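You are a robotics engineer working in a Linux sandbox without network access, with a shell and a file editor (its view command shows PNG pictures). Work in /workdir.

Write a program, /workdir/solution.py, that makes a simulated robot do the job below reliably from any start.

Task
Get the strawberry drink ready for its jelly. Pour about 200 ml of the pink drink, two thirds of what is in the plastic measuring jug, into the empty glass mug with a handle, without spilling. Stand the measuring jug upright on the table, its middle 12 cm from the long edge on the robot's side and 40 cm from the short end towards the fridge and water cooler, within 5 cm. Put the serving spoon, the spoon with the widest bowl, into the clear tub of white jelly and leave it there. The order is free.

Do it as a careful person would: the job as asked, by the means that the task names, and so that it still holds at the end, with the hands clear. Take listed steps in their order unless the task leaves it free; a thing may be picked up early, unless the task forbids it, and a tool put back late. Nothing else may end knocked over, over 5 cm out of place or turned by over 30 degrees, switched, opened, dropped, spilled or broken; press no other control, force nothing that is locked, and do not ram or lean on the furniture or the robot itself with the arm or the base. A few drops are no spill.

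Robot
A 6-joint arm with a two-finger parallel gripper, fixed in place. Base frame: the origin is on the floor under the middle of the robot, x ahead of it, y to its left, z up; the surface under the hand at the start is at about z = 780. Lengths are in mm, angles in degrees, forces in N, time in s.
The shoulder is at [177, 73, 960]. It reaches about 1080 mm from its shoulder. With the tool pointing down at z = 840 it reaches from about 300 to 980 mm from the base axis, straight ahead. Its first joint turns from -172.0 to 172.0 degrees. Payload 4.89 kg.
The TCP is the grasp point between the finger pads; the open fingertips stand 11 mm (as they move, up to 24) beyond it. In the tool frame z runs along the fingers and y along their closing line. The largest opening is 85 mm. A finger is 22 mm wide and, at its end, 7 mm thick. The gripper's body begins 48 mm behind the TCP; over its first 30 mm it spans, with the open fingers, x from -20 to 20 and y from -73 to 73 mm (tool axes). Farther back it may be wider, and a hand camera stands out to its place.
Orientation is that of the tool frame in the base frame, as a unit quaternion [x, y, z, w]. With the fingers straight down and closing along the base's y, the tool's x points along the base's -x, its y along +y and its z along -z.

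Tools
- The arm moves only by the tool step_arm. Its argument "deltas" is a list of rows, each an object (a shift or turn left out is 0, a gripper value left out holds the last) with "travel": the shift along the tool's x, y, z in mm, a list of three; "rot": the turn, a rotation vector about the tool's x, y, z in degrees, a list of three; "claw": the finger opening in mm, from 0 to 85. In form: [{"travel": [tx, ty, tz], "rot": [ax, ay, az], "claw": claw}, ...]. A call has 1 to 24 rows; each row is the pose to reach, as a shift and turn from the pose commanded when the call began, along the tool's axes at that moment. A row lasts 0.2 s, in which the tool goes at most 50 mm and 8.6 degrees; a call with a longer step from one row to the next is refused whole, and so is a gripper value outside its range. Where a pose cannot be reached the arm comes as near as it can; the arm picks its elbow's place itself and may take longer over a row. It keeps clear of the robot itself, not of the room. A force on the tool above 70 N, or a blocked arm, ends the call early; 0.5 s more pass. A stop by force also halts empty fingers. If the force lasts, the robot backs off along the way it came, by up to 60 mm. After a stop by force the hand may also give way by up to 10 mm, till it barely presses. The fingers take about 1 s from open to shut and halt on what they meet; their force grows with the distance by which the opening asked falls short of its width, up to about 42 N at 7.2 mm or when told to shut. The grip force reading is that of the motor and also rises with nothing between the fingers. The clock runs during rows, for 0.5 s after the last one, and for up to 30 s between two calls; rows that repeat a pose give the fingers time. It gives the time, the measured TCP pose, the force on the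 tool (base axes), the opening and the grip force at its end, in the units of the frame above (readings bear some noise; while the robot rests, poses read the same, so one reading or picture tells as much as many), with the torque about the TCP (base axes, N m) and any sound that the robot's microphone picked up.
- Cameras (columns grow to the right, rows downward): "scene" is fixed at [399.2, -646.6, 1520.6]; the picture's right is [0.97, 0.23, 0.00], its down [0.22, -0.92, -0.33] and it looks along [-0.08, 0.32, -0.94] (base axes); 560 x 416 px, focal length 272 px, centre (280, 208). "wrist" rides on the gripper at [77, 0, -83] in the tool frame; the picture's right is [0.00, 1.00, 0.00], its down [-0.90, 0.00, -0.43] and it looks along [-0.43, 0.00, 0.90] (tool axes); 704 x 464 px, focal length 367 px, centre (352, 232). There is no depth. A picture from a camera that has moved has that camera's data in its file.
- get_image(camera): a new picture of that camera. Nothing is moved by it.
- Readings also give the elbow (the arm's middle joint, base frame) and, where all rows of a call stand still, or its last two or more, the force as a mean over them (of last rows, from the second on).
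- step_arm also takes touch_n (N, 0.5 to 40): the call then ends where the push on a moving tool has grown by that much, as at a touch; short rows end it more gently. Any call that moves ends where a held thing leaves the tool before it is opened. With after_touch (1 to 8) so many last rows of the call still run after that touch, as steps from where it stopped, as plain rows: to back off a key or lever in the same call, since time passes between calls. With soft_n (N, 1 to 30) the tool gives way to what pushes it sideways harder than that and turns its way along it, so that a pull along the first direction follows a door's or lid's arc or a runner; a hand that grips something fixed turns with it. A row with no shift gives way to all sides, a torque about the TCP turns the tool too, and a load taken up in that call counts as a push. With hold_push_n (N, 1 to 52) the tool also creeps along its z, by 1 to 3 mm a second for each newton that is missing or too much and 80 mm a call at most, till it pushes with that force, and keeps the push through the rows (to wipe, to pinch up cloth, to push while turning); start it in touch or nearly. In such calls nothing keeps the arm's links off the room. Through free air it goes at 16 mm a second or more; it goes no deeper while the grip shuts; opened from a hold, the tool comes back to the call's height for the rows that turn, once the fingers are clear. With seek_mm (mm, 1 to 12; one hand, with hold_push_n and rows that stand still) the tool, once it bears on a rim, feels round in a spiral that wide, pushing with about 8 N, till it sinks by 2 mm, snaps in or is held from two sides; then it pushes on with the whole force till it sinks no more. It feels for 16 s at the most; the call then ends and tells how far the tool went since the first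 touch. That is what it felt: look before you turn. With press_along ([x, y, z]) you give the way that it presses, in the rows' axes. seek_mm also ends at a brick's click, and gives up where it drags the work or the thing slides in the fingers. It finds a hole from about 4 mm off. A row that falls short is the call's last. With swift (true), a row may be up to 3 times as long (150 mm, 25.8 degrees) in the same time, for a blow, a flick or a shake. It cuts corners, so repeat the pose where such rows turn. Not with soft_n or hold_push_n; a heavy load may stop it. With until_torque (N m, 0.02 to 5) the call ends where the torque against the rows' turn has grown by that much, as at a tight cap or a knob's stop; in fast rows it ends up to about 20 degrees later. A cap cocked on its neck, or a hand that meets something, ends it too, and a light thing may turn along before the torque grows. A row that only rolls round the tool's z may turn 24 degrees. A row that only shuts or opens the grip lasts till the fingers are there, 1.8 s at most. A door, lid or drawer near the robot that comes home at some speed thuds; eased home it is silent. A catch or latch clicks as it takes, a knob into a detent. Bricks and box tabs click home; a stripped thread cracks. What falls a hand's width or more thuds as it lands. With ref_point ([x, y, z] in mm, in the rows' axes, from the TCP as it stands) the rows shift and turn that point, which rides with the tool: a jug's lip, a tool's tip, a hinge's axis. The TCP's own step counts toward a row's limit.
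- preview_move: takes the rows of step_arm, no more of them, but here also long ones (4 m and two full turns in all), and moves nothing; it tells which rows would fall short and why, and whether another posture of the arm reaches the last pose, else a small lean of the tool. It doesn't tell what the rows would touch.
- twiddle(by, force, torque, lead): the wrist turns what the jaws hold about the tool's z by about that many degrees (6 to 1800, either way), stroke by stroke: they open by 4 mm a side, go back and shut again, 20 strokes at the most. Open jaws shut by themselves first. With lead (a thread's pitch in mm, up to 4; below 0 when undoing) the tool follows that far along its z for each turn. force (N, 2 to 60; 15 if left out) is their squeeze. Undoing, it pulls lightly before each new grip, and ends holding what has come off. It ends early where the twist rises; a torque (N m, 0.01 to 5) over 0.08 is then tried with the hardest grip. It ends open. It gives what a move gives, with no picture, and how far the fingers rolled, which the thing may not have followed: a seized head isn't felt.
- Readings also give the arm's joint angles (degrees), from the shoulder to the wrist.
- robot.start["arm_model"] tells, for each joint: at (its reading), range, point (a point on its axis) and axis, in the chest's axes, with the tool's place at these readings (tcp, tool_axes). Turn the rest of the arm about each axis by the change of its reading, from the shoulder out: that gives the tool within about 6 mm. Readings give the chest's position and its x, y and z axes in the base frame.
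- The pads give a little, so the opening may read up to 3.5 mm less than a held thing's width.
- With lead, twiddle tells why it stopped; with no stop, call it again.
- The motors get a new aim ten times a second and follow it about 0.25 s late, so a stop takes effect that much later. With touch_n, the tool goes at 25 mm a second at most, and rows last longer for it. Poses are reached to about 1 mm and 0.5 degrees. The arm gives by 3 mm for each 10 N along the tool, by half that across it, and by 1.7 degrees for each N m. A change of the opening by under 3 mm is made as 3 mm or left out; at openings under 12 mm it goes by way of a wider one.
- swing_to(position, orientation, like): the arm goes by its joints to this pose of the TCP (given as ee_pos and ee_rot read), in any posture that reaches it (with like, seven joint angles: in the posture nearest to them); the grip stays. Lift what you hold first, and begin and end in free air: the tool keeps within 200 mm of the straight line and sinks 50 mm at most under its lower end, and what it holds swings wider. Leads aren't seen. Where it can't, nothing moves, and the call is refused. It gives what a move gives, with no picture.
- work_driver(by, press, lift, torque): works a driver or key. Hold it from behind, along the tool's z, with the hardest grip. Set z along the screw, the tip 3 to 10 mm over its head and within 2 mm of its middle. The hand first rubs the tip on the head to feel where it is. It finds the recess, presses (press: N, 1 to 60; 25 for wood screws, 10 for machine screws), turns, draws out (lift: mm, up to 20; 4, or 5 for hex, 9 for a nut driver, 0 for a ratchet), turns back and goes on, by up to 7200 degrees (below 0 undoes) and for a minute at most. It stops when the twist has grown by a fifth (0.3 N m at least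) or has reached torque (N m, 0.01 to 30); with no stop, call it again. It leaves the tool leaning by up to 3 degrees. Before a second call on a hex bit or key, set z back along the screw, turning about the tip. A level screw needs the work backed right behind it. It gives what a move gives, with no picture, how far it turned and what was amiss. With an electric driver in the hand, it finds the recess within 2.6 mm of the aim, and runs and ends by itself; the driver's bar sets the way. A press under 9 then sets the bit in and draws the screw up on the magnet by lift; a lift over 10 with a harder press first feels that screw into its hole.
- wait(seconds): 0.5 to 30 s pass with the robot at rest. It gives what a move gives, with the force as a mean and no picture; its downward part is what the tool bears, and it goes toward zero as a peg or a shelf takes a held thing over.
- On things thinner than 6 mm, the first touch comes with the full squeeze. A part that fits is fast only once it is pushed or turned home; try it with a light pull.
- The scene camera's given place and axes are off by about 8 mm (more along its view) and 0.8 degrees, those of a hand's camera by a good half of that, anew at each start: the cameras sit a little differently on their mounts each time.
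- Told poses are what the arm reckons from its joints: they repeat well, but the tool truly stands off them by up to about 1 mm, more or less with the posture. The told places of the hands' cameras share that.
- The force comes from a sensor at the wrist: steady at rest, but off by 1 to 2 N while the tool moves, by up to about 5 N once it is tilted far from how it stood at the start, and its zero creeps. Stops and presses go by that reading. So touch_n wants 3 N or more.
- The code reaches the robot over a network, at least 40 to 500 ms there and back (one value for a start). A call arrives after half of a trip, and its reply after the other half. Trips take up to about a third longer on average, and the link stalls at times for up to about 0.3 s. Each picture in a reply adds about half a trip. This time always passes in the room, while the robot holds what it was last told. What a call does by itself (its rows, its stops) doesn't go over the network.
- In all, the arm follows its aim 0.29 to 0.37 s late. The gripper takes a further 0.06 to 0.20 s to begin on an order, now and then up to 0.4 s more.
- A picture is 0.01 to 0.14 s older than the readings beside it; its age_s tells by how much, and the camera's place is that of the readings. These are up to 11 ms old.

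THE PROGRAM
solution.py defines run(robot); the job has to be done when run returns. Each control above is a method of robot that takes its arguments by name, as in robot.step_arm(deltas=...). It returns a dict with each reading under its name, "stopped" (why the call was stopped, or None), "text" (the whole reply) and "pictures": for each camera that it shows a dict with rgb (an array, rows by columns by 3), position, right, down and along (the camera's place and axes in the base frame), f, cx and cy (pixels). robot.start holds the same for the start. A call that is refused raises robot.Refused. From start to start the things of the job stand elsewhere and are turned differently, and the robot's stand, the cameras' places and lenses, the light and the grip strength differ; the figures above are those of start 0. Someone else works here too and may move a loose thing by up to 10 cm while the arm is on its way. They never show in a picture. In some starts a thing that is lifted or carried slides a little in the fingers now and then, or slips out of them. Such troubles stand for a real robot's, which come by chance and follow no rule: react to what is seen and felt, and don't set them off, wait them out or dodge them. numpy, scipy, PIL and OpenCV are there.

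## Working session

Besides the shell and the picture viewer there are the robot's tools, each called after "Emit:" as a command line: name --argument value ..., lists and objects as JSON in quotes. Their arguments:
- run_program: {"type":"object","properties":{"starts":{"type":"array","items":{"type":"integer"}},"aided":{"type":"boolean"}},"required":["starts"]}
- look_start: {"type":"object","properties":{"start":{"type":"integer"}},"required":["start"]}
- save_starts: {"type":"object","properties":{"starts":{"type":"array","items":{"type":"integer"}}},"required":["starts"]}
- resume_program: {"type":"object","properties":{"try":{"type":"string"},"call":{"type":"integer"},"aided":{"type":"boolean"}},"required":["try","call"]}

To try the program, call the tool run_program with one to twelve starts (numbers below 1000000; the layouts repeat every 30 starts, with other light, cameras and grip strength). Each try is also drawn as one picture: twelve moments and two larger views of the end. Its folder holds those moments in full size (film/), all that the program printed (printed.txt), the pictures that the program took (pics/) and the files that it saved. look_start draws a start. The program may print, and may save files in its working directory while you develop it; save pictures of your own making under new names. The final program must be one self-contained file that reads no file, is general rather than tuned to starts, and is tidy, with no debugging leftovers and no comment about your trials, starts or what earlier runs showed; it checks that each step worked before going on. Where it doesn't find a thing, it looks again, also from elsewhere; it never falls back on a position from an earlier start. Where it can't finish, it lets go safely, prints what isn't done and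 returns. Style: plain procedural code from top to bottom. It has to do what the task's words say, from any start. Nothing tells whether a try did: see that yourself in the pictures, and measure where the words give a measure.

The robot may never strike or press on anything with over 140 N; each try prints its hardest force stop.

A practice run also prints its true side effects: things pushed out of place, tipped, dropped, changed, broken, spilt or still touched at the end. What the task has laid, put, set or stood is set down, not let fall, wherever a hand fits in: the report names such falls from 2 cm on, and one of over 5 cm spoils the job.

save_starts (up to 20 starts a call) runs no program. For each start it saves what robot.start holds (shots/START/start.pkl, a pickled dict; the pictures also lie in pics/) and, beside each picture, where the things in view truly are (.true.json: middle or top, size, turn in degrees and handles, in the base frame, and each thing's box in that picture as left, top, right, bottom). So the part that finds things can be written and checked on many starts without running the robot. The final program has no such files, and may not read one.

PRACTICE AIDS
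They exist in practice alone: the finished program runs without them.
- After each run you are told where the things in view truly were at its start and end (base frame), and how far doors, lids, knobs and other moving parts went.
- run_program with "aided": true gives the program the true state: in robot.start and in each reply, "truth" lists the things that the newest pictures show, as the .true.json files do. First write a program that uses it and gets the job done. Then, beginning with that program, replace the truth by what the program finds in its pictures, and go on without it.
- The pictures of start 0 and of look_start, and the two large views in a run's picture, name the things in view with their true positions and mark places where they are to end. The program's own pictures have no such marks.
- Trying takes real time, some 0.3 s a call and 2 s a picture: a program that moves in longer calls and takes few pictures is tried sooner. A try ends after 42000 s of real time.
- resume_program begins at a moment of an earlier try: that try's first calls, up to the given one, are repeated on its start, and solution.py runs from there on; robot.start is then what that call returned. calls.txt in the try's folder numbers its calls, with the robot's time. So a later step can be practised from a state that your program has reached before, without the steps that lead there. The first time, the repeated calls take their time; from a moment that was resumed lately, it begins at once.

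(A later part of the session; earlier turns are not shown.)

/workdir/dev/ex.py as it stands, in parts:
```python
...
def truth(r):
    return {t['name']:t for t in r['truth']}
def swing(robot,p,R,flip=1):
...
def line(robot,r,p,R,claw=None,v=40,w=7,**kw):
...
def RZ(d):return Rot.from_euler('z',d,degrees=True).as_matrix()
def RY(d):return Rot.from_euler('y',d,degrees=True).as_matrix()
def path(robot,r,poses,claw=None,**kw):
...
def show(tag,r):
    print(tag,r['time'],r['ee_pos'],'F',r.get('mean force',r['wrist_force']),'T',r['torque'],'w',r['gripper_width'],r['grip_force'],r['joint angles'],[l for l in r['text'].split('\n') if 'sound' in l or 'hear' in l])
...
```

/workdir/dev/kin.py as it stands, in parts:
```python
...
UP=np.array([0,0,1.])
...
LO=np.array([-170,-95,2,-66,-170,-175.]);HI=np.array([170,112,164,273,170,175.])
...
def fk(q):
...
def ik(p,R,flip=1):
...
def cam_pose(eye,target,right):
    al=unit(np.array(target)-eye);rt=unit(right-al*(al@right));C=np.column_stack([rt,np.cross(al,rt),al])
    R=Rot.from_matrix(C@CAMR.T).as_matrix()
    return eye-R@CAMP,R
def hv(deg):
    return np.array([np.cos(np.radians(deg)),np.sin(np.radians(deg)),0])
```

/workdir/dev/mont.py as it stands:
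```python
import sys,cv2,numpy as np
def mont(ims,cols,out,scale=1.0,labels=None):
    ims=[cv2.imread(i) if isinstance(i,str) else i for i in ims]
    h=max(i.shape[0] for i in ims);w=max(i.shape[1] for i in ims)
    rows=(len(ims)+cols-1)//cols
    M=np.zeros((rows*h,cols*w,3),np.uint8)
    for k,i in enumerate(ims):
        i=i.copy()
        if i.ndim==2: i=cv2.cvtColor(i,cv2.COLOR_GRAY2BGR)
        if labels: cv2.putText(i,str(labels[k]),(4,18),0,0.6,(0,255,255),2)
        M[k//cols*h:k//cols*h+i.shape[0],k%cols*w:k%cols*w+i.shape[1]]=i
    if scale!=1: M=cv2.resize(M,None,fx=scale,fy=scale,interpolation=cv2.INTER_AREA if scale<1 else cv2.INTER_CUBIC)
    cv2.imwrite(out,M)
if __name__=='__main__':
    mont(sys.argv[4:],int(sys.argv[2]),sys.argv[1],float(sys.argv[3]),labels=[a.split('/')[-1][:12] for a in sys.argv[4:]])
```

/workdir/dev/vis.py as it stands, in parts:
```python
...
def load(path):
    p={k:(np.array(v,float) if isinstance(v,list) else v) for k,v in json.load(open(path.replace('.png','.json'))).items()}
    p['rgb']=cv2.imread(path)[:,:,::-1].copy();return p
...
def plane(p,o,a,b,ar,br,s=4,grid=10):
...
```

```bash
cd /workdir && cat > dev/pourplan.py <<'E'
from ex import *
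import json
D=np.diag([1,-1,-1.])
GP=np.array([72.5,0,102]);GR=RY(15)@D;LIP=np.array([-70,0,145.])
def lipz(t):
    return 912+20+max(0,145*np.cos(np.radians(t))-18*np.sin(np.radians(t))-45*min(1,t/60)**2) if t<64 else 932
def pp(m,psi,t):
    J=RZ(psi)@RY(-t);l=m+hv(psi)*15;l[2]=lipz(t)
    return l+J@(GP-LIP),J@GR
if __name__=='__main__':
  print([round(lipz(t)) for t in range(0,80,5)])
  for m in [(525,-467),(510,-283),(410,-359),(294,-507),(499,-540),(328,-448)]:
    m=np.array([*m,0.]);print(m, np.degrees(np.arctan2(m[1],m[0]-60)).round())
    for psi in range(-180,180,20):
        Q=[ik(*pp(m,psi,t)) for t in range(0,85,4)]
        if any(q is None for q in Q):print(psi,None);continue
        Q=np.array(Q);mg=np.minimum(Q-LO,HI-Q).min()
        low=min(min(j[2] for j in fk(q)[2]) for q in Q)
        print(psi,round(mg),Q[0].round(),Q[-1].round(),'maxstep',np.abs(np.diff(Q,axis=0)).max().round(1),'low',round(low))
E
python3 dev/pourplan.py
```

```text
[1077, 1075, 1070, 1065, 1057, 1048, 1037, 1025, 1012, 996, 980, 963, 944, 932, 932, 932]
[ 525. -467.    0.] -45.0
-180 37 [-77.   5. 103. 112.  75. -77.] [-47.  49.  40.  29. 133. -21.] maxstep 7.8 low 1156
-160 22 [-77.  15.  90. 103.  75. -98.] [-45.  39.  59.  50. 148. -37.] maxstep 8.3 low 1156
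-140 12 [ -75.   25.   75.   93.   76. -116.] [-44.  30.  81.  95. 158. -72.] maxstep 5.8 low 1156
-120 15 [ -72.   35.   58.   83.   79. -133.] [ -44.   30.   94.  157.  155. -124.] maxstep 4.5 low 1103
-100 21 [ -68.   46.   39.   72.   82. -148.] [ -46.   30.  100.  187.  139. -154.] maxstep 6.6 low 1072
-80 7 [ -63.   60.   12.   58.   86. -163.] [ -50.   28.  106.  200.  118. -168.] maxstep 10.0 low 1065
-60 None
-40 None
-20 None
0 27 [-44.  52.  29.  70. 100. 137.] [-70.  24. 107. 173.  29. 135.] maxstep 6.0 low 1090
20 48 [-40.  40.  50.  83. 103. 121.] [-71.  22.  98. 117.  21.  87.] maxstep 4.2 low 1156
40 65 [-38.  30.  68.  95. 105. 102.] [-70.  28.  79.  65.  29.  44.] maxstep 7.8 low 1156
60 58 [-38.  20.  84. 106. 105.  82.] [-68.  38.  60.  40.  43.  25.] maxstep 6.7 low 1156
80 41 [-40.  10.  98. 116. 103.  59.] [-65.  47.  43.  26.  57.  14.] maxstep 6.4 low 1156
100 25 [-46.   2. 109. 123.  98.  33.] [-61.  56.  27.  15.  73.   7.] maxstep 8.6 low 1156
120 8 [-55.  -4. 116. 126.  91.   5.] [-57.  65.  10.   5.  88.   1.] maxstep 16.2 low 1142
140 1 [-65.  -6. 117. 124.  84. -25.] [-54.  68.   3.   2. 103.  -5.] maxstep 21.5 low 1120
160 20 [-73.  -2. 112. 119.  78. -52.] [-50.  58.  22.  14. 118. -12.] maxstep 10.6 low 1156
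[ 510. -283.    0.] -32.0
-180 40 [-72. -19. 124. 110.  76. -72.] [-37.  32.  69.  37. 124. -15.] maxstep 5.7 low 1156
-160 31 [-74.  -9. 115. 105.  75. -94.] [-33.  27.  78.  48. 139. -26.] maxstep 6.7 low 1156
-140 18 [ -72.    2.  104.  100.   76. -112.] [-31.  19.  92.  71. 152. -46.] maxstep 8.2 low 1156
-120 11 [ -68.   12.   92.   94.   78. -129.] [-30.  14. 109. 124. 159. -90.] maxstep 4.3 low 1156
-100 20 [ -62.   21.   80.   88.   81. -143.] [ -31.   17.  118.  179.  150. -137.] maxstep 5.7 low 1087
-80 15 [ -57.   28.   68.   83.   84. -157.] [ -35.   17.  123.  201.  131. -160.] maxstep 7.3 low 1068
-60 2 [ -51.   33.   60.   78.   88. -171.] [ -41.   14.  128.  210.  107. -173.] maxstep 8.0 low 1063
-40 -2 [-45.  36.  56.  77.  91. 175.] [-50.  11. 132. 212.  81. 177.] maxstep 8.2 low 1063
-20 10 [-39.  36.  56.  78.  95. 162.] [-57.  11. 132. 207.  55. 165.] maxstep 7.8 low 1066
0 28 [-34.  32.  62.  82.  98. 147.] [-63.  10. 130. 190.  34. 145.] maxstep 6.7 low 1079
20 39 [-29.  26.  72.  88. 101. 132.] [-65.   5. 125. 143.  22. 104.] maxstep 4.4 low 1133
40 53 [-25.  19.  83.  96. 104. 116.] [-64.   7. 109.  83.  25.  55.] maxstep 8.2 low 1156
60 62 [-23.  10.  96. 104. 105.  97.] [-62.  16.  94.  56.  38.  30.] maxstep 6.6 low 1156
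80 56 [-24.   0. 108. 112. 105.  76.] [-58.  23.  82.  43.  52.  18.] maxstep 5.3 low 1156
100 45 [-28. -10. 119. 118. 102.  51.] [-54.  29.  73.  35.  66.  10.] maxstep 5.0 low 1156
120 37 [-38. -20. 127. 121.  96.  22.] [-50.  34.  66.  31.  80.   4.] maxstep 6.2 low 1156
140 33 [-52. -27. 131. 119.  87. -11.] [-45.  35.  63.  29.  95.  -2.] maxstep 6.0 low 1156
160 34 [-65. -26. 130. 114.  79. -44.] [-41.  35.  64.  31. 109.  -8.] maxstep 5.2 low 1156
[ 410. -359.    0.] -46.0
-180 36 [-91. -17. 121. 104.  75. -91.] [-48.  24.  81.  45. 134. -22.] maxstep 6.1 low 1156
-160 22 [ -89.   -5.  111.  101.   76. -109.] [-45.  18.  92.  63. 148. -38.] maxstep 7.7 low 1156
-140 12 [ -85.    5.  100.   96.   78. -126.] [-44.  11. 109. 103. 158. -73.] maxstep 6.5 low 1156
-120 15 [ -79.   14.   88.   91.   80. -140.] [ -44.   13.  121.  166.  155. -125.] maxstep 4.9 low 1103
-100 20 [ -73.   22.   78.   86.   83. -154.] [ -47.   14.  126.  198.  138. -155.] maxstep 7.0 low 1072
-80 5 [ -67.   27.   69.   82.   87. -168.] [ -53.   11.  131.  210.  115. -170.] maxstep 7.9 low 1064
-60 -4 [-61.  31.  64.  80.  90. 179.] [-62.   9. 136. 213.  88. 179.] maxstep 8.2 low 1063
-40 7 [-55.  31.  63.  80.  94. 166.] [-71.   7. 137. 210.  61. 168.] maxstep 8.0 low 1065
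-20 23 [-49.  29.  67.  83.  97. 152.] [-77.   6. 136. 196.  38. 151.] maxstep 7.1 low 1074
0 32 [-44.  24.  75.  88. 100. 137.] [-80.   1. 132. 157.  23. 115.] maxstep 4.6 low 1116
20 46 [-39.  18.  85.  95. 103. 121.] [-80.   1. 118.  93.  23.  63.] maxstep 8.2 low 1156
40 55 [-37.   9.  96. 102. 105. 104.] [-78.   9. 103.  61.  35.  34.] maxstep 7.0 low 1156
60 56 [-36.  -0. 108. 109. 105.  84.] [-75.  17.  91.  47.  48.  20.] maxstep 5.4 low 1156
80 45 [-39. -11. 119. 116. 103.  60.] [-70.  24.  82.  39.  63.  11.] maxstep 4.9 low 1156
100 36 [-48. -22. 128. 119.  98.  32.] [-66.  28.  75.  34.  77.   5.] maxstep 5.8 low 1156
120 31 [-62. -31. 133. 117.  89.  -2.] [-61.  31.  71.  32.  91.  -0.] maxstep 5.9 low 1156
140 31 [-78. -34. 133. 112.  81. -37.] [-56.  31.  70.  33. 105.  -6.] maxstep 4.9 low 1156
160 35 [-88. -27. 129. 107.  76. -67.] [-52.  29.  74.  37. 119. -13.] maxstep 5.2 low 1156
[ 294. -507.    0.] -65.0
-180 22 [-104.    2.  105.  103.   75. -104.] [-65.  25.  82.  59. 148. -37.] maxstep 7.8 low 1156
-160 12 [-101.   12.   92.   96.   77. -121.] [-63.  18.  99. 100. 158. -72.] maxstep 6.3 low 1156
-140 15 [ -96.   21.   79.   89.   80. -137.] [ -64.   19.  112.  163.  155. -124.] maxstep 4.6 low 1103
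-120 21 [ -91.   29.   66.   83.   83. -152.] [ -66.   20.  117.  194.  139. -154.] maxstep 6.8 low 1072
-100 6 [ -85.   36.   56.   77.   86. -166.] [ -71.   18.  122.  206.  116. -169.] maxstep 7.8 low 1064
-80 -5 [ -79.   40.   49.   74.   90. -179.] [ -79.   15.  127.  211.   91. -180.] maxstep 8.1 low 1063
-60 5 [-74.  41.  48.  74.  94. 167.] [-86.  14. 128. 209.  65. 170.] maxstep 8.0 low 1064
-40 20 [-68.  38.  52.  77.  97. 153.] [-92.  14. 127. 198.  42. 155.] maxstep 7.2 low 1071
-20 37 [-63.  33.  62.  84. 100. 138.] [-96.  11. 124. 168.  25. 126.] maxstep 5.1 low 1102
0 52 [-60.  25.  74.  92. 103. 121.] [-96.   8. 112. 105.  22.  73.] maxstep 6.6 low 1156
20 63 [-57.  17.  87. 100. 105. 104.] [-95.  16.  95.  64.  32.  38.] maxstep 7.4 low 1156
40 64 [-56.   7. 100. 109. 105.  83.] [-92.  24.  81.  46.  46.  22.] maxstep 5.8 low 1156
60 52 [-59.  -3. 112. 117. 103.  60.] [-88.  31.  70.  36.  60.  13.] maxstep 5.2 low 1156
80 42 [-67. -13. 122. 122.  98.  33.] [-84.  36.  62.  30.  75.   6.] maxstep 5.9 low 1156
100 36 [-79. -20. 128. 122.  90.   1.] [-79.  39.  57.  27.  89.   0.] maxstep 6.5 low 1156
120 36 [-92. -22. 128. 119.  82. -31.] [-75.  40.  56.  27. 104.  -5.] maxstep 5.4 low 1156
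140 40 [-101.  -18.  124.  114.   77.  -60.] [-71.  37.  60.  32. 119. -12.] maxstep 5.7 low 1156
160 37 [-104.   -9.  116.  109.   75.  -84.] [-67.  32.  69.  41. 133. -21.] maxstep 6.4 low 1156
[ 499. -540.    0.] -51.0
-180 28 [-81.  12.  94. 109.  75. -81.] [-52.  55.  30.  27. 137. -25.] maxstep 9.1 low 1156
-160 19 [ -81.   22.   80.   99.   75. -101.] [-50.  42.  56.  56. 151. -45.] maxstep 8.6 low 1156
-140 11 [ -79.   33.   62.   88.   77. -120.] [-49.  34.  79. 111. 159. -88.] maxstep 4.1 low 1156
-120 19 [ -75.   45.   41.   75.   80. -136.] [ -50.   35.   89.  166.  151. -136.] maxstep 5.6 low 1089
-100 None
-80 None
-60 None
-40 None
-20 None
0 12 [-48.  60.  14.  63. 101. 133.] [-75.  28.  99. 161.  26. 127.] maxstep 7.1 low 1100
20 43 [-45.  44.  45.  82. 104. 115.] [-75.  27.  87. 101.  22.  76.] maxstep 5.3 low 1156
40 63 [-44.  32.  65.  96. 105.  96.] [-74.  36.  65.  54.  32.  39.] maxstep 7.7 low 1156
60 42 [-44.  22.  82. 108. 105.  75.] [-72.  47.  44.  31.  46.  22.] maxstep 7.1 low 1156
80 17 [-48.  12.  96. 118. 102.  51.] [-69.  60.  19.  13.  61.  12.] maxstep 10.1 low 1156
100 None
120 None
140 None
160 None
[ 328. -448.    0.] -59.0
-180 27 [-101.   -6.  112.  103.   75. -102.] [-59.  23.  84.  54. 143. -31.] maxstep 7.2 low 1156
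-160 14 [ -98.    4.  101.   98.   77. -119.] [-57.  15.  99.  85. 156. -58.] maxstep 7.9 low 1156
-140 12 [ -93.   14.   89.   92.   79. -134.] [ -57.   14.  115.  147.  158. -109.] maxstep 4.3 low 1125
-120 25 [ -88.   22.   77.   87.   82. -149.] [ -59.   17.  121.  189.  145. -147.] maxstep 6.5 low 1077
-100 10 [ -82.   29.   67.   82.   85. -162.] [ -64.   15.  127.  206.  123. -165.] maxstep 7.7 low 1066
-80 -2 [ -76.   33.   60.   78.   89. -176.] [ -71.   12.  131.  212.   98. -177.] maxstep 8.1 low 1063
-60 2 [-70.  35.  58.  78.  93. 171.] [-80.  10. 134. 211.  71. 173.] maxstep 8.1 low 1063
-40 16 [-64.  33.  60.  80.  96. 157.] [-87.   9. 133. 203.  47. 159.] maxstep 7.4 low 1069
-20 33 [-59.  29.  67.  85.  99. 142.] [-91.   7. 131. 177.  28. 133.] maxstep 5.7 low 1092
0 43 [-54.  23.  77.  91. 102. 127.] [-92.   2. 121. 117.  21.  83.] maxstep 5.9 low 1156
20 55 [-51.  15.  89.  99. 104. 110.] [-91.   9. 105.  70.  29.  43.] maxstep 7.8 low 1156
40 63 [-50.   6. 101. 107. 105.  90.] [-88.  17.  91.  50.  43.  24.] maxstep 5.9 low 1156
60 51 [-51.  -5. 113. 114. 104.  68.] [-84.  24.  81.  40.  57.  14.] maxstep 5.1 low 1156
80 41 [-57. -15. 123. 119. 100.  42.] [-80.  30.  72.  34.  71.   7.] maxstep 5.4 low 1156
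100 34 [-69. -25. 130. 120.  93.  10.] [-75.  33.  67.  31.  86.   2.] maxstep 6.3 low 1156
120 32 [-85. -29. 132. 116.  84. -24.] [-71.  34.  65.  31. 100.  -4.] maxstep 5.3 low 1156
140 35 [-97. -26. 129. 111.  78. -56.] [-66.  33.  67.  33. 114. -10.] maxstep 5.2 low 1156
160 41 [-101.  -17.  122.  107.   75.  -81.] [-62.  29.  74.  40. 129. -18.] maxstep 5.9 low 1156
```

```bash
cd /workdir && cat > solution.py <<'E'
import sys,os,pickle
sys.path.insert(0,'/workdir/dev')
from ex import *
D=np.diag([1,-1,-1.])
GP=np.array([72.5,0,102]);GR=RY(15)@D;LIP=np.array([-70,0,145.])
def pp(m,psi,t):
    J=RZ(psi)@RY(-t);l=m+hv(psi)*15;l[2]=932+145*max(0,1-(t/64)**2)
    return l+J@(GP-LIP),J@GR
def hold(j,psi):
    return j+RZ(psi)@GP,RZ(psi)@GR
def az(p):return np.degrees(np.arctan2(p[1],p[0]-60))
def unw(psi,p):
    a=az(p)-10;return a+(psi-a)%360
def carry(robot,r,j0,y0,j1,y1,v=25,w=6):
    n=int(np.ceil(1.5*max(np.linalg.norm(j1-j0)/v,abs(y1-y0)/w,1)))
    s=np.arange(1,n+1)/n;s=s*s*(3-2*s)
    return path(robot,r,[hold(j0+(j1-j0)*k,y0+(y1-y0)*k) for k in s])
def run(robot):
    T=truth(robot.start)
    r=robot.start
    p,R=cam_pose(np.array([480,-380,1250.]),np.array([520,-420,780.]),hv(-135))
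    r=swing(robot,p,R)
    if r is None:
        p,R=cam_pose(np.array([480,-380,1250.]),np.array([520,-420,780.]),hv(45));r=swing(robot,p,R)
    T.update(truth(robot.get_image(camera='wrist')))
    jy=T['measuring jug']['yaw'];j=np.array(T['measuring jug']['centre'])-16.5*hv(jy);j[2]=780
    m=np.array(T['glass mug']['centre'])-24*hv(T['glass mug']['yaw'])
    jy=unw(jy,j)
    p,R=hold(j,jy)
    r=swing(robot,p-R[:,2]*90,R)
    r=line(robot,r,p,R,claw=50,v=20)
    r=robot.wait(seconds=.5);show('before',r)
    r=robot.step_arm(deltas=[{'claw':0}])
    r=line(robot,r,p+UP*30,R,v=6)
    r=robot.wait(seconds=1);show('lifted',r)
    r=line(robot,r,p+UP*152,R,v=15)
    psi=az(m)+95
    j1=m+hv(psi)*85;j1[2]=932
    r=carry(robot,r,j+UP*152,jy,j1,psi)
    r=robot.wait(seconds=1);show('over',r)
    t0=0
    for t in [20,40,50,55,58,60,62,64,66,68,70,55,70,72,74,76,55,76,78,55]:
        n=int(np.ceil(abs(t-t0)/3))
        r=path(robot,r,[pp(m,psi,t0+(t-t0)*k/n) for k in range(1,n+1)]);t0=t
        F=[]
        for k in range(3):
            r=robot.wait(seconds=.7);F.append(r['mean force'][2])
        s=''
        if t in(55,66,70,76):
            a=truth(robot.get_image(camera='wrist'));b=truth(robot.get_image(camera='scene'));s=b.get('measuring jug')
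        print(t,r['time'],F,r['torque'],r['gripper_width'],r['grip_force'],s, [l for l in r['text'].split('\n') if 'sound' in l or 'hear' in l])
    r=path(robot,r,[pp(m,psi,55-55*k/18) for k in range(1,19)])
    r=robot.wait(seconds=1);show('over',r)
    g=np.array(T['table front strip']['top'])-360*hv(-135)
    r=carry(robot,r,j1,psi,g+UP*152,psi+40)
    p,R=hold(g,psi+40)
    r=line(robot,r,p+UP*30,R,v=20)
    r=robot.wait(seconds=1);show('low',r)
    r=line(robot,r,p-UP*5,R,v=4,touch_n=3);show('down',r)
    r=robot.step_arm(deltas=[{'claw':50}])
    r=line(robot,r,p-R[:,2]*90,R,v=20)
    robot.get_image(camera='wrist')
E
```

```text
(no output)
```

Emit:
run_program --starts '[0,4]' --aided true

```text
start 0: the program ran to its end; ended at 156 s after 119 calls; force stops 0; side effects: spilled 5 ml or g; something was spilt; picture: runs/011_start0/film.png
truly, at the start (base frame, mm): measuring jug middle [700.0, -307.0, 852.0], turned -163.0 degrees; glass mug middle [525.0, -467.0, 846.0], turned 59.0 degrees; table front strip top [442.0, -513.0, 780.0], turned -135.0 degrees; serving spoon middle [170.0, -806.0, 791.0], turned 74.0 degrees; clear plastic tub middle [666.0, -644.0, 812.0], turned 43.0 degrees
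truly, at the end (base frame, mm): measuring jug middle [696.0, -246.0, 852.0], turned 88.0 degrees; glass mug middle [525.0, -467.0, 846.0], turned 59.0 degrees; table front strip top [442.0, -513.0, 780.0], turned -135.0 degrees; serving spoon middle [170.0, -806.0, 791.0], turned 74.0 degrees; clear plastic tub middle [666.0, -644.0, 812.0], turned 43.0 degrees; milk powder sachet middle [997.0, -261.0, 786.0], turned -127.0 degrees; orange drink sachet middle [1068.0, -162.0, 784.0], turned -141.0 degrees; milk powder sachet tear strip middle [1043.0, -296.0, 784.0], turned -127.0 degrees; orange drink sachet tear strip middle [1094.0, -195.0, 784.0], turned -141.0 degrees
8  []
70 87.4 [-1.75, -1.69, -1.6] [-0.21, 0.12, -0.01] 20.8 32.5 {'name': 'measuring jug', 'centre': [587.0, -406.0, 987.0], 'size': [173.0, 120.0, 145.0], 'yaw': 48.0, 'tilt': 68, 'foot_top_z': [880.0, 1095.0], 'handles': [[602.0, -389.0, 1065.0]]} []
55 93.1 [-1.85, -1.82, -1.81] [-0.11, 0.0, 0.01] 20.8 32.8 {'name': 'measuring jug', 'centre': [594.0, -397.0, 999.0], 'size': [173.0, 120.0, 145.0], 'yaw': 48.0, 'tilt': 54, 'foot_top_z': [886.0, 1111.0], 'handles': [[622.0, -367.0, 1068.0]]} []
70 99.0 [-1.3, -1.29, -1.24] [-0.24, 0.16, 0.04] 20.8 32.4 {'name': 'measuring jug', 'centre': [586.0, -406.0, 987.0], 'size': [173.0, 120.0, 145.0], 'yaw': 48.0, 'tilt': 68, 'foot_top_z': [880.0, 1094.0], 'handles': [[602.0, -389.0, 1064.0]]} []
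72 103.9 [-1.3, -1.21, -1.18] [-0.23, 0.13, 0.0] 20.8 32.5  []
74 108.8 [-1.09, -1.03, -1.02] [-0.22, 0.13, -0.02] 20.8 32.9  []
76 113.4 [-0.97, -0.82, -0.79] [-0.25, 0.16, -0.02] 20.8 32.3 {'name': 'measuring jug', 'centre': [582.0, -410.0, 997.0], 'size': [173.0, 120.0, 145.0], 'yaw': 48.0, 'tilt': 75, 'foot_top_z': [894.0, 1100.0], 'handles': [[592.0, -400.0, 1076.0]]} []
55 119.5 [-1.7, -1.65, -1.66] [-0.04, 0.02, 0.07] 20.8 32.6 {'name': 'measuring jug', 'centre': [594.0, -398.0, 998.0], 'size': [173.0, 120.0, 145.0], 'yaw': 48.0, 'tilt': 54, 'foot_top_z': [885.0, 1111.0], 'handles': [[622.0, -367.0, 1067.0]]} []
76 125.6 [-0.74, -0.74, -0.73] [-0.25, 0.14, -0.04] 20.8 32.9 {'name': 'measuring jug', 'centre': [582.0, -411.0, 997.0], 'size': [173.0, 120.0, 145.0], 'yaw': 47.0, 'tilt': 74, 'foot_top_z': [893.0, 1100.0], 'handles': [[592.0, -400.0, 1076.0]]} []
78 130.4 [-0.42, -0.38, -0.24] [-0.27, 0.18, -0.05] 20.8 32.8  []
55 136.5 [-1.0, -0.99, -0.99] [-0.03, 0.06, 0.08] 20.8 32.2 {'name': 'measuring jug', 'centre': [594.0, -398.0, 998.0], 'size': [173.0, 120.0, 145.0], 'yaw': 48.0, 'tilt': 53, 'foot_top_z': [886.0, 1111.0], 'handles': [[622.0, -367.0, 1067.0]]} []
over 142.6 [618.0, -370.8, 1034.0] F [-0.05, 0.0, -1.6] T [0.14, -0.15, 0.0] w 20.8 32.6 [-39.7, 25.6, 0.0, 75.3, 100.3, 105.1, 92.7] []
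low 149.7 [698.9, -186.3, 911.8] F [0.44, 0.26, -1.46] T [0.07, 0.07, 0.0] w 20.8 32.3 [-22.7, 28.3, 0.0, 92.1, 125.8, 104.2, 68.3] []
STOP stopped in row 9: the force on the tool changed by as much as was asked; the commanded pose now lies on the row's line, as far along as the tool got
down 152.3 [699.1, -186.3, 881.3] F [0.9, 0.0, -1.1] T [0.11, 0.13, -0.02] w 20.8 32.6 [-22.7, 30.6, 0.0, 93.6, 129.4, 104.0, 68.8] []

start 4: the program ran to its end; ended at 149 s after 118 calls; force stops 0; side effects: spilled 7 ml or g; something was spilt; picture: runs/011_start4/film.png
truly, at the start (base frame, mm): measuring jug middle [698.0, -282.0, 852.0], turned 44.0 degrees; glass mug middle [480.0, -394.0, 846.0], turned 57.0 degrees; table front strip top [442.0, -442.0, 780.0], turned -135.0 degrees; serving spoon middle [248.0, -578.0, 791.0], turned -124.0 degrees; clear plastic tub middle [778.0, -545.0, 812.0], turned 30.0 degrees
truly, at the end (base frame, mm): measuring jug middle [696.0, -174.0, 852.0], turned 90.0 degrees; glass mug middle [480.0, -394.0, 846.0], turned 57.0 degrees; table front strip top [442.0, -442.0, 780.0], turned -135.0 degrees; serving spoon middle [248.0, -578.0, 791.0], turned -124.0 degrees; clear plastic tub middle [778.0, -545.0, 812.0], turned 30.0 degrees; milk powder sachet middle [997.0, -191.0, 786.0], turned -127.0 degrees; orange drink sachet middle [1068.0, -92.0, 784.0], turned -141.0 degrees; milk powder sachet tear strip middle [1043.0, -225.0, 784.0], turned -127.0 degrees
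.26] 20.9 13.7  []
70 78.3 [-2.79, -2.74, -2.72] [0.25, 0.11, 0.35] 20.9 13.0 {'name': 'measuring jug', 'centre': [538.0, -330.0, 987.0], 'size': [173.0, 120.0, 145.0], 'yaw': 49.0, 'tilt': 68, 'foot_top_z': [879.0, 1095.0], 'handles': [[554.0, -312.0, 1064.0]]} []
55 84.2 [-1.86, -1.86, -1.89] [0.26, 0.02, 0.19] 20.9 13.0 {'name': 'measuring jug', 'centre': [546.0, -323.0, 998.0], 'size': [173.0, 120.0, 145.0], 'yaw': 50.0, 'tilt': 53, 'foot_top_z': [885.0, 1111.0], 'handles': [[573.0, -290.0, 1066.0]]} []
70 90.1 [-2.24, -2.24, -2.24] [0.25, 0.15, 0.42] 20.9 13.3 {'name': 'measuring jug', 'centre': [538.0, -331.0, 986.0], 'size': [173.0, 120.0, 145.0], 'yaw': 49.0, 'tilt': 67, 'foot_top_z': [877.0, 1094.0], 'handles': [[554.0, -312.0, 1062.0]]} []
72 95.3 [-2.68, -2.66, -2.6] [0.28, 0.12, 0.43] 20.9 13.0  []
74 100.1 [-3.2, -3.17, -3.09] [0.29, 0.1, 0.44] 20.9 13.0  []
76 105.1 [-1.38, -1.36, -1.27] [0.12, 0.22, 0.44] 20.9 12.9 {'name': 'measuring jug', 'centre': [534.0, -336.0, 996.0], 'size': [173.0, 120.0, 145.0], 'yaw': 49.0, 'tilt': 73, 'foot_top_z': [891.0, 1100.0], 'handles': [[545.0, -324.0, 1075.0]]} []
55 111.4 [-1.61, -1.61, -1.6] [0.33, 0.04, 0.24] 20.9 13.1 {'name': 'measuring jug', 'centre': [544.0, -324.0, 998.0], 'size': [173.0, 120.0, 145.0], 'yaw': 49.0, 'tilt': 52, 'foot_top_z': [885.0, 1111.0], 'handles': [[573.0, -290.0, 1065.0]]} []
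76 117.8 [-1.48, -1.44, -1.43] [0.17, 0.19, 0.48] 20.9 12.4 {'name': 'measuring jug', 'centre': [533.0, -337.0, 994.0], 'size': [173.0, 120.0, 145.0], 'yaw': 49.0, 'tilt': 72, 'foot_top_z': [889.0, 1100.0], 'handles': [[545.0, -324.0, 1073.0]]} []
78 122.9 [-1.72, -1.68, -1.69] [0.21, 0.14, 0.5] 20.9 12.8  []
55 129.2 [-2.2, -2.2, -2.18] [0.38, 0.0, 0.24] 20.9 13.4 {'name': 'measuring jug', 'centre': [543.0, -324.0, 998.0], 'size': [173.0, 120.0, 145.0], 'yaw': 49.0, 'tilt': 51, 'foot_top_z': [885.0, 1111.0], 'handles': [[573.0, -290.0, 1065.0]]} []
over 135.5 [569.4, -294.4, 1033.9] F [0.39, 0.19, -2.74] T [0.09, -0.05, -0.02] w 20.4 13.2 [-37.0, 14.8, 0.0, 90.2, 104.2, 104.9, 93.4] []
low 142.9 [697.0, -115.2, 911.8] F [0.79, 0.58, -2.78] T [0.13, 0.1, -0.04] w 20.4 13.1 [-16.7, 26.5, 0.0, 94.6, 125.5, 104.6, 73.1] []
STOP stopped in row 9: the force on the tool changed by as much as was asked; the commanded pose now lies on the row's line, as far along as the tool got
down 145.5 [697.4, -115.4, 882.8] F [-0.1, 0.5, -2.4] T [0.02, -0.07, 0.0] w 20.4 13.0 [-16.8, 28.7, 0.0, 96.1, 129.2, 104.4, 73.0] []
```

```bash
cd /workdir && cut -c1-260 runs/011_start0/printed.txt; echo; cut -c1-260 runs/011_start4/printed.txt; ls runs/011_start0/pics
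```

```text
before 13.7 [646.5, -323.0, 881.9] F [0.11, -0.29, 0.26] T [0.01, 0.04, 0.06] w 50.4 0.0 [-45.3, 27.8, 0.0, 98.6, 133.5, 76.7, -61.5] []
lifted 18.9 [646.7, -323.7, 912.1] F [0.35, -0.42, -4.61] T [-0.03, 0.34, 0.06] w 20.8 32.7 [-45.3, 25.5, 0.0, 97.1, 129.9, 76.7, -61.3] []
over 32.1 [617.7, -369.9, 1034.6] F [-0.11, 0.2, -4.33] T [0.23, -0.25, 0.0] w 20.8 32.6 [-39.4, 25.6, 0.0, 75.4, 100.4, 105.7, 92.7] []
20 38.0 [-4.67, -4.7, -4.68] [0.19, -0.12, 0.04] 20.8 32.6  []
40 43.9 [-4.23, -4.25, -4.24] [0.1, -0.11, 0.06] 20.8 32.6  []
50 49.2 [-3.82, -3.78, -3.77] [0.04, 0.02, 0.09] 20.8 33.0  []
55 54.1 [-3.45, -3.42, -3.43] [-0.05, 0.02, 0.07] 20.8 32.4 {'name': 'measuring jug', 'centre': [594.0, -397.0, 999.0], 'size': [173.0, 120.0, 145.0], 'yaw': 47.0, 'tilt': 54, 'foot_top_z': [886.0, 1112.0], 'handles': [[622.0, -366.0, 1068.0]]} []
58 59.0 [-3.49, -3.5, -3.47] [-0.05, 0.06, 0.1] 20.8 32.7  []
60 63.7 [-3.49, -3.46, -3.43] [-0.15, 0.01, 0.04] 20.8 32.3  []
62 68.5 [-3.09, -2.99, -2.9] [-0.06, 0.06, 0.09] 20.8 32.5  []
64 73.2 [-2.54, -2.44, -2.41] [-0.14, 0.11, 0.06] 20.8 33.1  []
66 77.8 [-2.71, -2.56, -2.52] [-0.12, 0.02, 0.0] 20.8 32.8 {'name': 'measuring jug', 'centre': [589.0, -402.0, 980.0], 'size': [173.0, 120.0, 145.0], 'yaw': 47.0, 'tilt': 65, 'foot_top_z': [871.0, 1090.0], 'handles': [[608.0, -382.0, 1056.0]]} []
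68 82.7 [-1.93, -1.87, -1.77] [-0.22, 0.11, 0.01] 20.8 32.8  []
70 87.4 [-1.75, -1.69, -1.6] [-0.21, 0.12, -0.01] 20.8 32.5 {'name': 'measuring jug', 'centre': [587.0, -406.0, 987.0], 'size': [173.0, 120.0, 145.0], 'yaw': 48.0, 'tilt': 68, 'foot_top_z': [880.0, 1095.0], 'handles': [[602.0, -389.0, 1065.0]]} []
55 93.1 [-1.85, -1.82, -1.81] [-0.11, 0.0, 0.01] 20.8 32.8 {'name': 'measuring jug', 'centre': [594.0, -397.0, 999.0], 'size': [173.0, 120.0, 145.0], 'yaw': 48.0, 'tilt': 54, 'foot_top_z': [886.0, 1111.0], 'handles': [[622.0, -367.0, 1068.0]]} []
70 99.0 [-1.3, -1.29, -1.24] [-0.24, 0.16, 0.04] 20.8 32.4 {'name': 'measuring jug', 'centre': [586.0, -406.0, 987.0], 'size': [173.0, 120.0, 145.0], 'yaw': 48.0, 'tilt': 68, 'foot_top_z': [880.0, 1094.0], 'handles': [[602.0, -389.0, 1064.0]]} []
72 103.9 [-1.3, -1.21, -1.18] [-0.23, 0.13, 0.0] 20.8 32.5  []
74 108.8 [-1.09, -1.03, -1.02] [-0.22, 0.13, -0.02] 20.8 32.9  []
76 113.4 [-0.97, -0.82, -0.79] [-0.25, 0.16, -0.02] 20.8 32.3 {'name': 'measuring jug', 'centre': [582.0, -410.0, 997.0], 'size': [173.0, 120.0, 145.0], 'yaw': 48.0, 'tilt': 75, 'foot_top_z': [894.0, 1100.0], 'handles': [[592.0, -400.0, 1076.0]]} []
55 119.5 [-1.7, -1.65, -1.66] [-0.04, 0.02, 0.07] 20.8 32.6 {'name': 'measuring jug', 'centre': [594.0, -398.0, 998.0], 'size': [173.0, 120.0, 145.0], 'yaw': 48.0, 'tilt': 54, 'foot_top_z': [885.0, 1111.0], 'handles': [[622.0, -367.0, 1067.0]]} []
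76 125.6 [-0.74, -0.74, -0.73] [-0.25, 0.14, -0.04] 20.8 32.9 {'name': 'measuring jug', 'centre': [582.0, -411.0, 997.0], 'size': [173.0, 120.0, 145.0], 'yaw': 47.0, 'tilt': 74, 'foot_top_z': [893.0, 1100.0], 'handles': [[592.0, -400.0, 1076.0]]} []
78 130.4 [-0.42, -0.38, -0.24] [-0.27, 0.18, -0.05] 20.8 32.8  []
55 136.5 [-1.0, -0.99, -0.99] [-0.03, 0.06, 0.08] 20.8 32.2 {'name': 'measuring jug', 'centre': [594.0, -398.0, 998.0], 'size': [173.0, 120.0, 145.0], 'yaw': 48.0, 'tilt': 53, 'foot_top_z': [886.0, 1111.0], 'handles': [[622.0, -367.0, 1067.0]]} []
over 142.6 [618.0, -370.8, 1034.0] F [-0.05, 0.0, -1.6] T [0.14, -0.15, 0.0] w 20.8 32.6 [-39.7, 25.6, 0.0, 75.3, 100.3, 105.1, 92.7] []
low 149.7 [698.9, -186.3, 911.8] F [0.44, 0.26, -1.46] T [0.07, 0.07, 0.0] w 20.8 32.3 [-22.7, 28.3, 0.0, 92.1, 125.8, 104.2, 68.3] []
STOP stopped in row 9: the force on the tool changed by as much as was asked; the commanded pose now lies on the row's line, as far along as the tool got
down 152.3 [699.1, -186.3, 881.3] F [0.9, 0.0, -1.1] T [0.11, 0.13, -0.02] w 20.8 32.6 [-22.7, 30.6, 0.0, 93.6, 129.4, 104.0, 68.8] []

before 9.2 [738.2, -243.8, 883.2] F [0.28, 0.19, -0.31] T [-0.07, 0.04, 0.0] w 50.4 0.1 [-25.8, 41.0, 0.0, 72.3, 107.9, 104.1, 111.0] []
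lifted 14.3 [738.5, -243.5, 911.4] F [0.2, 0.43, -6.04] T [0.14, -0.2, -0.01] w 20.9 16.8 [-25.6, 39.6, 0.0, 70.2, 104.3, 104.4, 111.2] []
over 21.3 [569.5, -294.7, 1033.3] F [0.58, -0.08, -5.21] T [0.25, -0.13, -0.03] w 20.9 16.4 [-37.0, 15.0, 0.0, 90.0, 103.9, 105.1, 93.9] []
20 27.4 [-4.58, -4.61, -4.61] [0.34, -0.23, 0.01] 20.9 13.6  []
40 33.4 [-3.59, -3.58, -3.6] [0.29, -0.02, 0.1] 20.9 13.3  []
50 38.8 [-2.86, -2.87, -2.84] [0.24, 0.09, 0.16] 20.9 13.0  []
55 44.0 [-3.59, -3.55, -3.55] [0.29, 0.07, 0.23] 20.9 12.9 {'name': 'measuring jug', 'centre': [546.0, -321.0, 998.0], 'size': [173.0, 120.0, 145.0], 'yaw': 50.0, 'tilt': 54, 'foot_top_z': [885.0, 1111.0], 'handles': [[573.0, -289.0, 1067.0]]} []
58 49.1 [-3.66, -3.63, -3.62] [0.2, 0.01, 0.18] 20.9 12.3  []
60 53.9 [-3.27, -3.18, -3.16] [0.23, 0.18, 0.3] 20.9 13.2  []
62 58.7 [-3.24, -3.17, -3.12] [0.2, 0.12, 0.27] 20.9 13.0  []
64 63.5 [-3.19, -3.14, -3.1] [0.25, 0.12, 0.33] 20.9 12.6  []
66 68.4 [-3.42, -3.27, -3.19] [0.26, 0.09, 0.33] 20.9 12.8 {'name': 'measuring jug', 'centre': [542.0, -327.0, 980.0], 'size': [173.0, 120.0, 145.0], 'yaw': 49.0, 'tilt': 65, 'foot_top_z': [870.0, 1089.0], 'handles': [[560.0, -306.0, 1055.0]]} []
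68 73.5 [-2.92, -2.82, -2.76] [0.15, 0.11, 0.26] 20.9 13.7  []
70 78.3 [-2.79, -2.74, -2.72] [0.25, 0.11, 0.35] 20.9 13.0 {'name': 'measuring jug', 'centre': [538.0, -330.0, 987.0], 'size': [173.0, 120.0, 145.0], 'yaw': 49.0, 'tilt': 68, 'foot_top_z': [879.0, 1095.0], 'handles': [[554.0, -312.0, 1064.0]]} []
55 84.2 [-1.86, -1.86, -1.89] [0.26, 0.02, 0.19] 20.9 13.0 {'name': 'measuring jug', 'centre': [546.0, -323.0, 998.0], 'size': [173.0, 120.0, 145.0], 'yaw': 50.0, 'tilt': 53, 'foot_top_z': [885.0, 1111.0], 'handles': [[573.0, -290.0, 1066.0]]} []
70 90.1 [-2.24, -2.24, -2.24] [0.25, 0.15, 0.42] 20.9 13.3 {'name': 'measuring jug', 'centre': [538.0, -331.0, 986.0], 'size': [173.0, 120.0, 145.0], 'yaw': 49.0, 'tilt': 67, 'foot_top_z': [877.0, 1094.0], 'handles': [[554.0, -312.0, 1062.0]]} []
72 95.3 [-2.68, -2.66, -2.6] [0.28, 0.12, 0.43] 20.9 13.0  []
74 100.1 [-3.2, -3.17, -3.09] [0.29, 0.1, 0.44] 20.9 13.0  []
76 105.1 [-1.38, -1.36, -1.27] [0.12, 0.22, 0.44] 20.9 12.9 {'name': 'measuring jug', 'centre': [534.0, -336.0, 996.0], 'size': [173.0, 120.0, 145.0], 'yaw': 49.0, 'tilt': 73, 'foot_top_z': [891.0, 1100.0], 'handles': [[545.0, -324.0, 1075.0]]} []
55 111.4 [-1.61, -1.61, -1.6] [0.33, 0.04, 0.24] 20.9 13.1 {'name': 'measuring jug', 'centre': [544.0, -324.0, 998.0], 'size': [173.0, 120.0, 145.0], 'yaw': 49.0, 'tilt': 52, 'foot_top_z': [885.0, 1111.0], 'handles': [[573.0, -290.0, 1065.0]]} []
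76 117.8 [-1.48, -1.44, -1.43] [0.17, 0.19, 0.48] 20.9 12.4 {'name': 'measuring jug', 'centre': [533.0, -337.0, 994.0], 'size': [173.0, 120.0, 145.0], 'yaw': 49.0, 'tilt': 72, 'foot_top_z': [889.0, 1100.0], 'handles': [[545.0, -324.0, 1073.0]]} []
78 122.9 [-1.72, -1.68, -1.69] [0.21, 0.14, 0.5] 20.9 12.8  []
55 129.2 [-2.2, -2.2, -2.18] [0.38, 0.0, 0.24] 20.9 13.4 {'name': 'measuring jug', 'centre': [543.0, -324.0, 998.0], 'size': [173.0, 120.0, 145.0], 'yaw': 49.0, 'tilt': 51, 'foot_top_z': [885.0, 1111.0], 'handles': [[573.0, -290.0, 1065.0]]} []
over 135.5 [569.4, -294.4, 1033.9] F [0.39, 0.19, -2.74] T [0.09, -0.05, -0.02] w 20.4 13.2 [-37.0, 14.8, 0.0, 90.2, 104.2, 104.9, 93.4] []
low 142.9 [697.0, -115.2, 911.8] F [0.79, 0.58, -2.78] T [0.13, 0.1, -0.04] w 20.4 13.1 [-16.7, 26.5, 0.0, 94.6, 125.5, 104.6, 73.1] []
STOP stopped in row 9: the force on the tool changed by as much as was asked; the commanded pose now lies on the row's line, as far along as the tool got
down 145.5 [697.4, -115.4, 882.8] F [-0.1, 0.5, -2.4] T [0.02, -0.07, 0.0] w 20.4 13.0 [-16.8, 28.7, 0.0, 96.1, 129.2, 104.4, 73.0] []
000_scene.json
000_scene.png
000_wrist.json
000_wrist.png
003_wrist.json
003_wrist.png
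037_wrist.json
037_wrist.png
038_scene.json
038_scene.png
063_wrist.json
063_wrist.png
064_scene.json
064_scene.png
074_wrist.json
074_wrist.png
075_scene.json
075_scene.png
081_wrist.json
081_wrist.png
082_scene.json
082_scene.png
088_wrist.json
088_wrist.png
089_scene.json
089_scene.png
104_wrist.json
104_wrist.png
105_scene.json
105_scene.png
110_wrist.json
110_wrist.png
112_scene.json
112_scene.png
117_wrist.json
117_wrist.png
118_scene.json
118_scene.png
128_wrist.json
128_wrist.png
129_scene.json
129_scene.png
140_wrist.json
140_wrist.png
```

View /workdir/runs/011_start0/film.png

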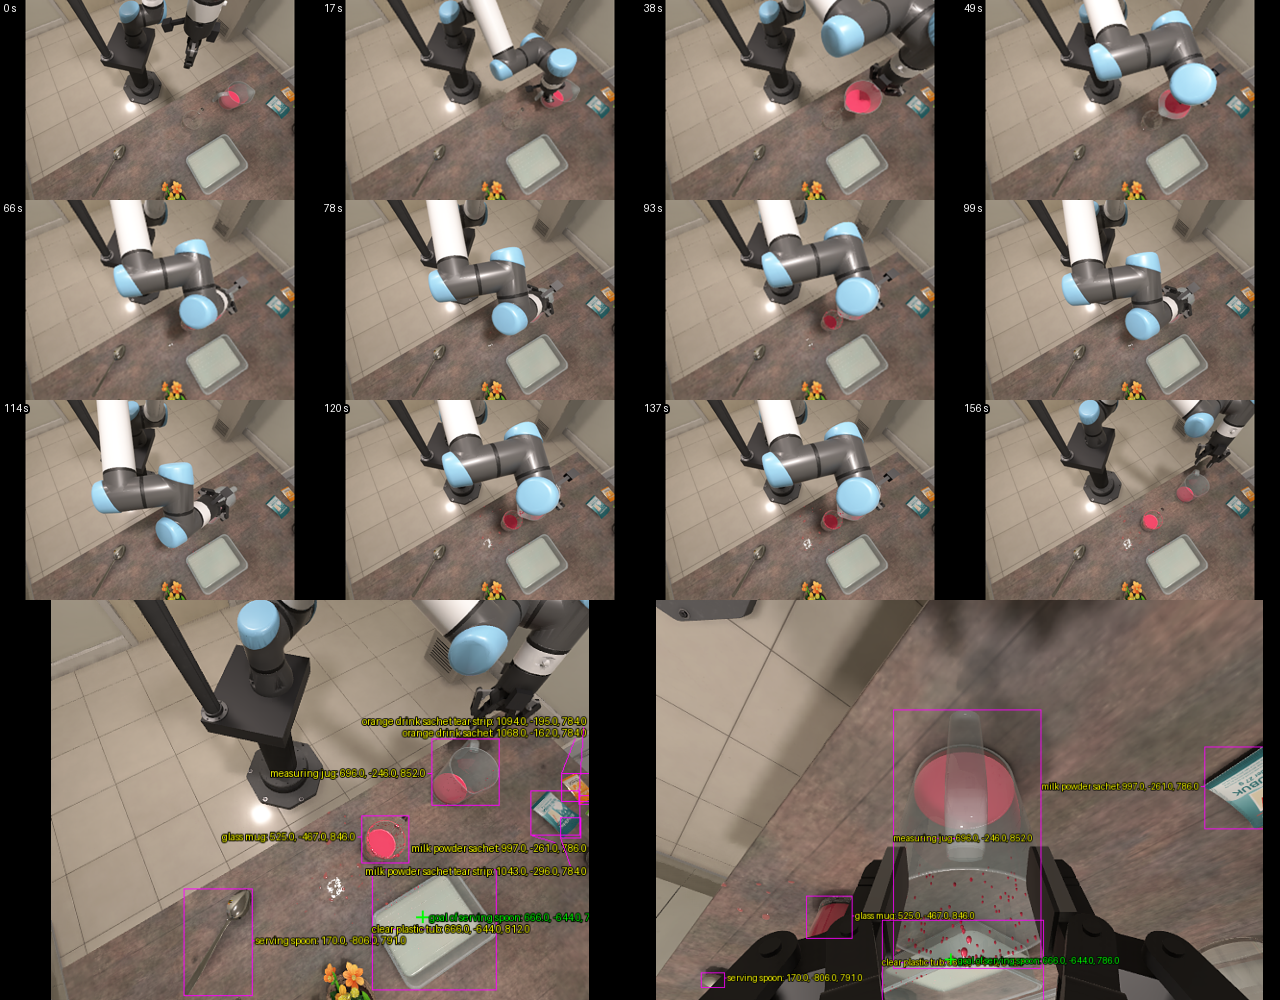

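```bash
cd /workdir && python3 dev/mont.py view/a.png 3 0.7 runs/011_start0/pics/{037,063,074,081,088,104,110,128,140}_wrist.png; ls runs/011_start0/film; python3 - <<'E'
import cv2,glob
f=sorted(glob.glob('/workdir/runs/011_start0/film/*'))
for x in f:print(x,cv2.imread(x).shape if x.endswith(('png','jpg')) else '')
E
```

```text
00_0s.png
01_17s.png
02_38s.png
03_49s.png
04_66s.png
05_78s.png
06_93s.png
07_99s.png
08_114s.png
09_120s.png
10_137s.png
11_156s.png
/workdir/runs/011_start0/film/00_0s.png (400, 640, 3)
/workdir/runs/011_start0/film/01_17s.png (400, 640, 3)
/workdir/runs/011_start0/film/02_38s.png (400, 640, 3)
/workdir/runs/011_start0/film/03_49s.png (400, 640, 3)
/workdir/runs/011_start0/film/04_66s.png (400, 640, 3)
/workdir/runs/011_start0/film/05_78s.png (400, 640, 3)
/workdir/runs/011_start0/film/06_93s.png (400, 640, 3)
/workdir/runs/011_start0/film/07_99s.png (400, 640, 3)
/workdir/runs/011_start0/film/08_114s.png (400, 640, 3)
/workdir/runs/011_start0/film/09_120s.png (400, 640, 3)
/workdir/runs/011_start0/film/10_137s.png (400, 640, 3)
/workdir/runs/011_start0/film/11_156s.png (400, 640, 3)
```

View /workdir/view/a.png

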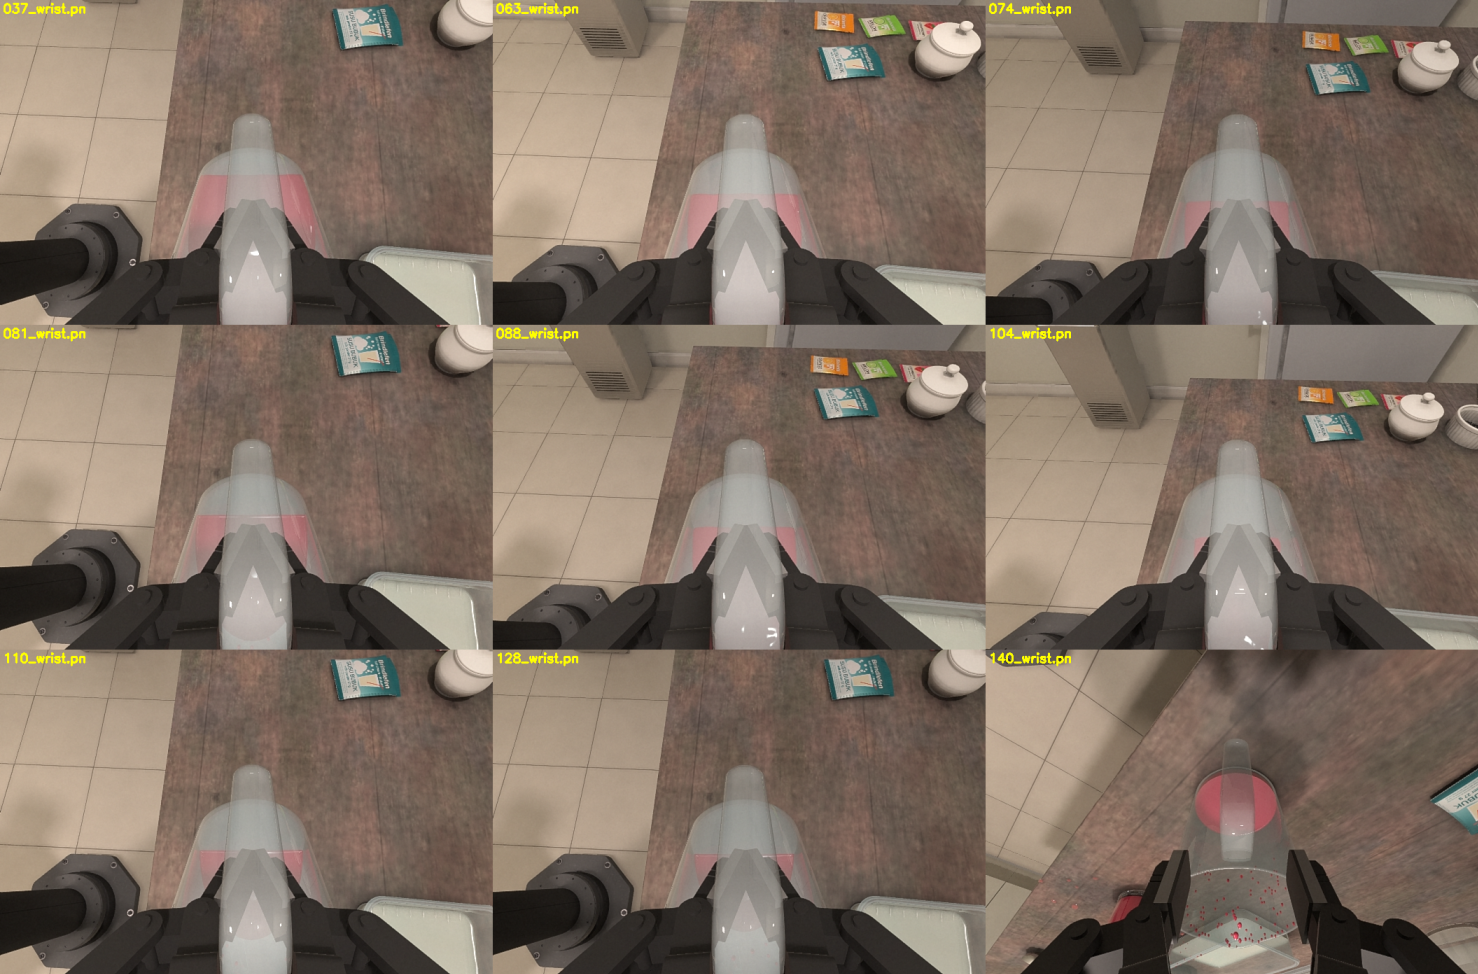

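```bash
cd /workdir && cat > /tmp/a.py <<'E'
import sys;sys.path.insert(0,'/workdir/dev')
from vis import *
import glob
ims=[]
for f in sorted(glob.glob('runs/011_start0/pics/*scene.png'))[1:]:
    p=load(f)
    im=plane(p,[0,0,780],np.array([1,0,0]),np.array([0,1,0]),(350,620),(-650,-380),s=1.8,grid=50)
    cv2.putText(im,f[-13:],(10,40),0,.6,(0,255,255),2)
    ims.append(im)
cv2.imwrite('view/a.png',np.vstack([np.hstack(ims[:4]),np.hstack(ims[4:8])]))
E
python3 /tmp/a.py; cat runs/011_start0/calls.txt | sed -n '30,75p' | cut -c1-200
```

```text
30 54.3 s get_image
31 55.2 s step_arm
32 56.5 s wait
33 57.8 s wait
34 59.0 s wait
35 59.9 s step_arm
36 61.2 s wait
37 62.4 s wait
38 63.7 s wait
39 64.6 s step_arm
40 66.0 s wait
41 67.2 s wait
42 68.5 s wait
43 69.4 s step_arm
44 70.7 s wait
45 71.9 s wait
46 73.2 s wait
47 74.1 s step_arm
48 75.4 s wait
49 76.6 s wait
50 77.8 s wait
51 77.9 s get_image
52 78.0 s get_image
53 79.0 s step_arm
54 80.2 s wait
55 81.5 s wait
56 82.7 s wait
57 83.7 s step_arm
58 84.9 s wait
59 86.2 s wait
60 87.4 s wait
61 87.5 s get_image
62 87.5 s get_image
63 89.3 s step_arm
64 90.6 s wait
65 91.8 s wait
66 93.1 s wait
67 93.4 s get_image
68 93.5 s get_image
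69 95.3 s step_arm
70 96.5 s wait
71 97.8 s wait
72 99.0 s wait
73 99.1 s get_image
74 99.2 s get_image
75 100.1 s step_arm
```

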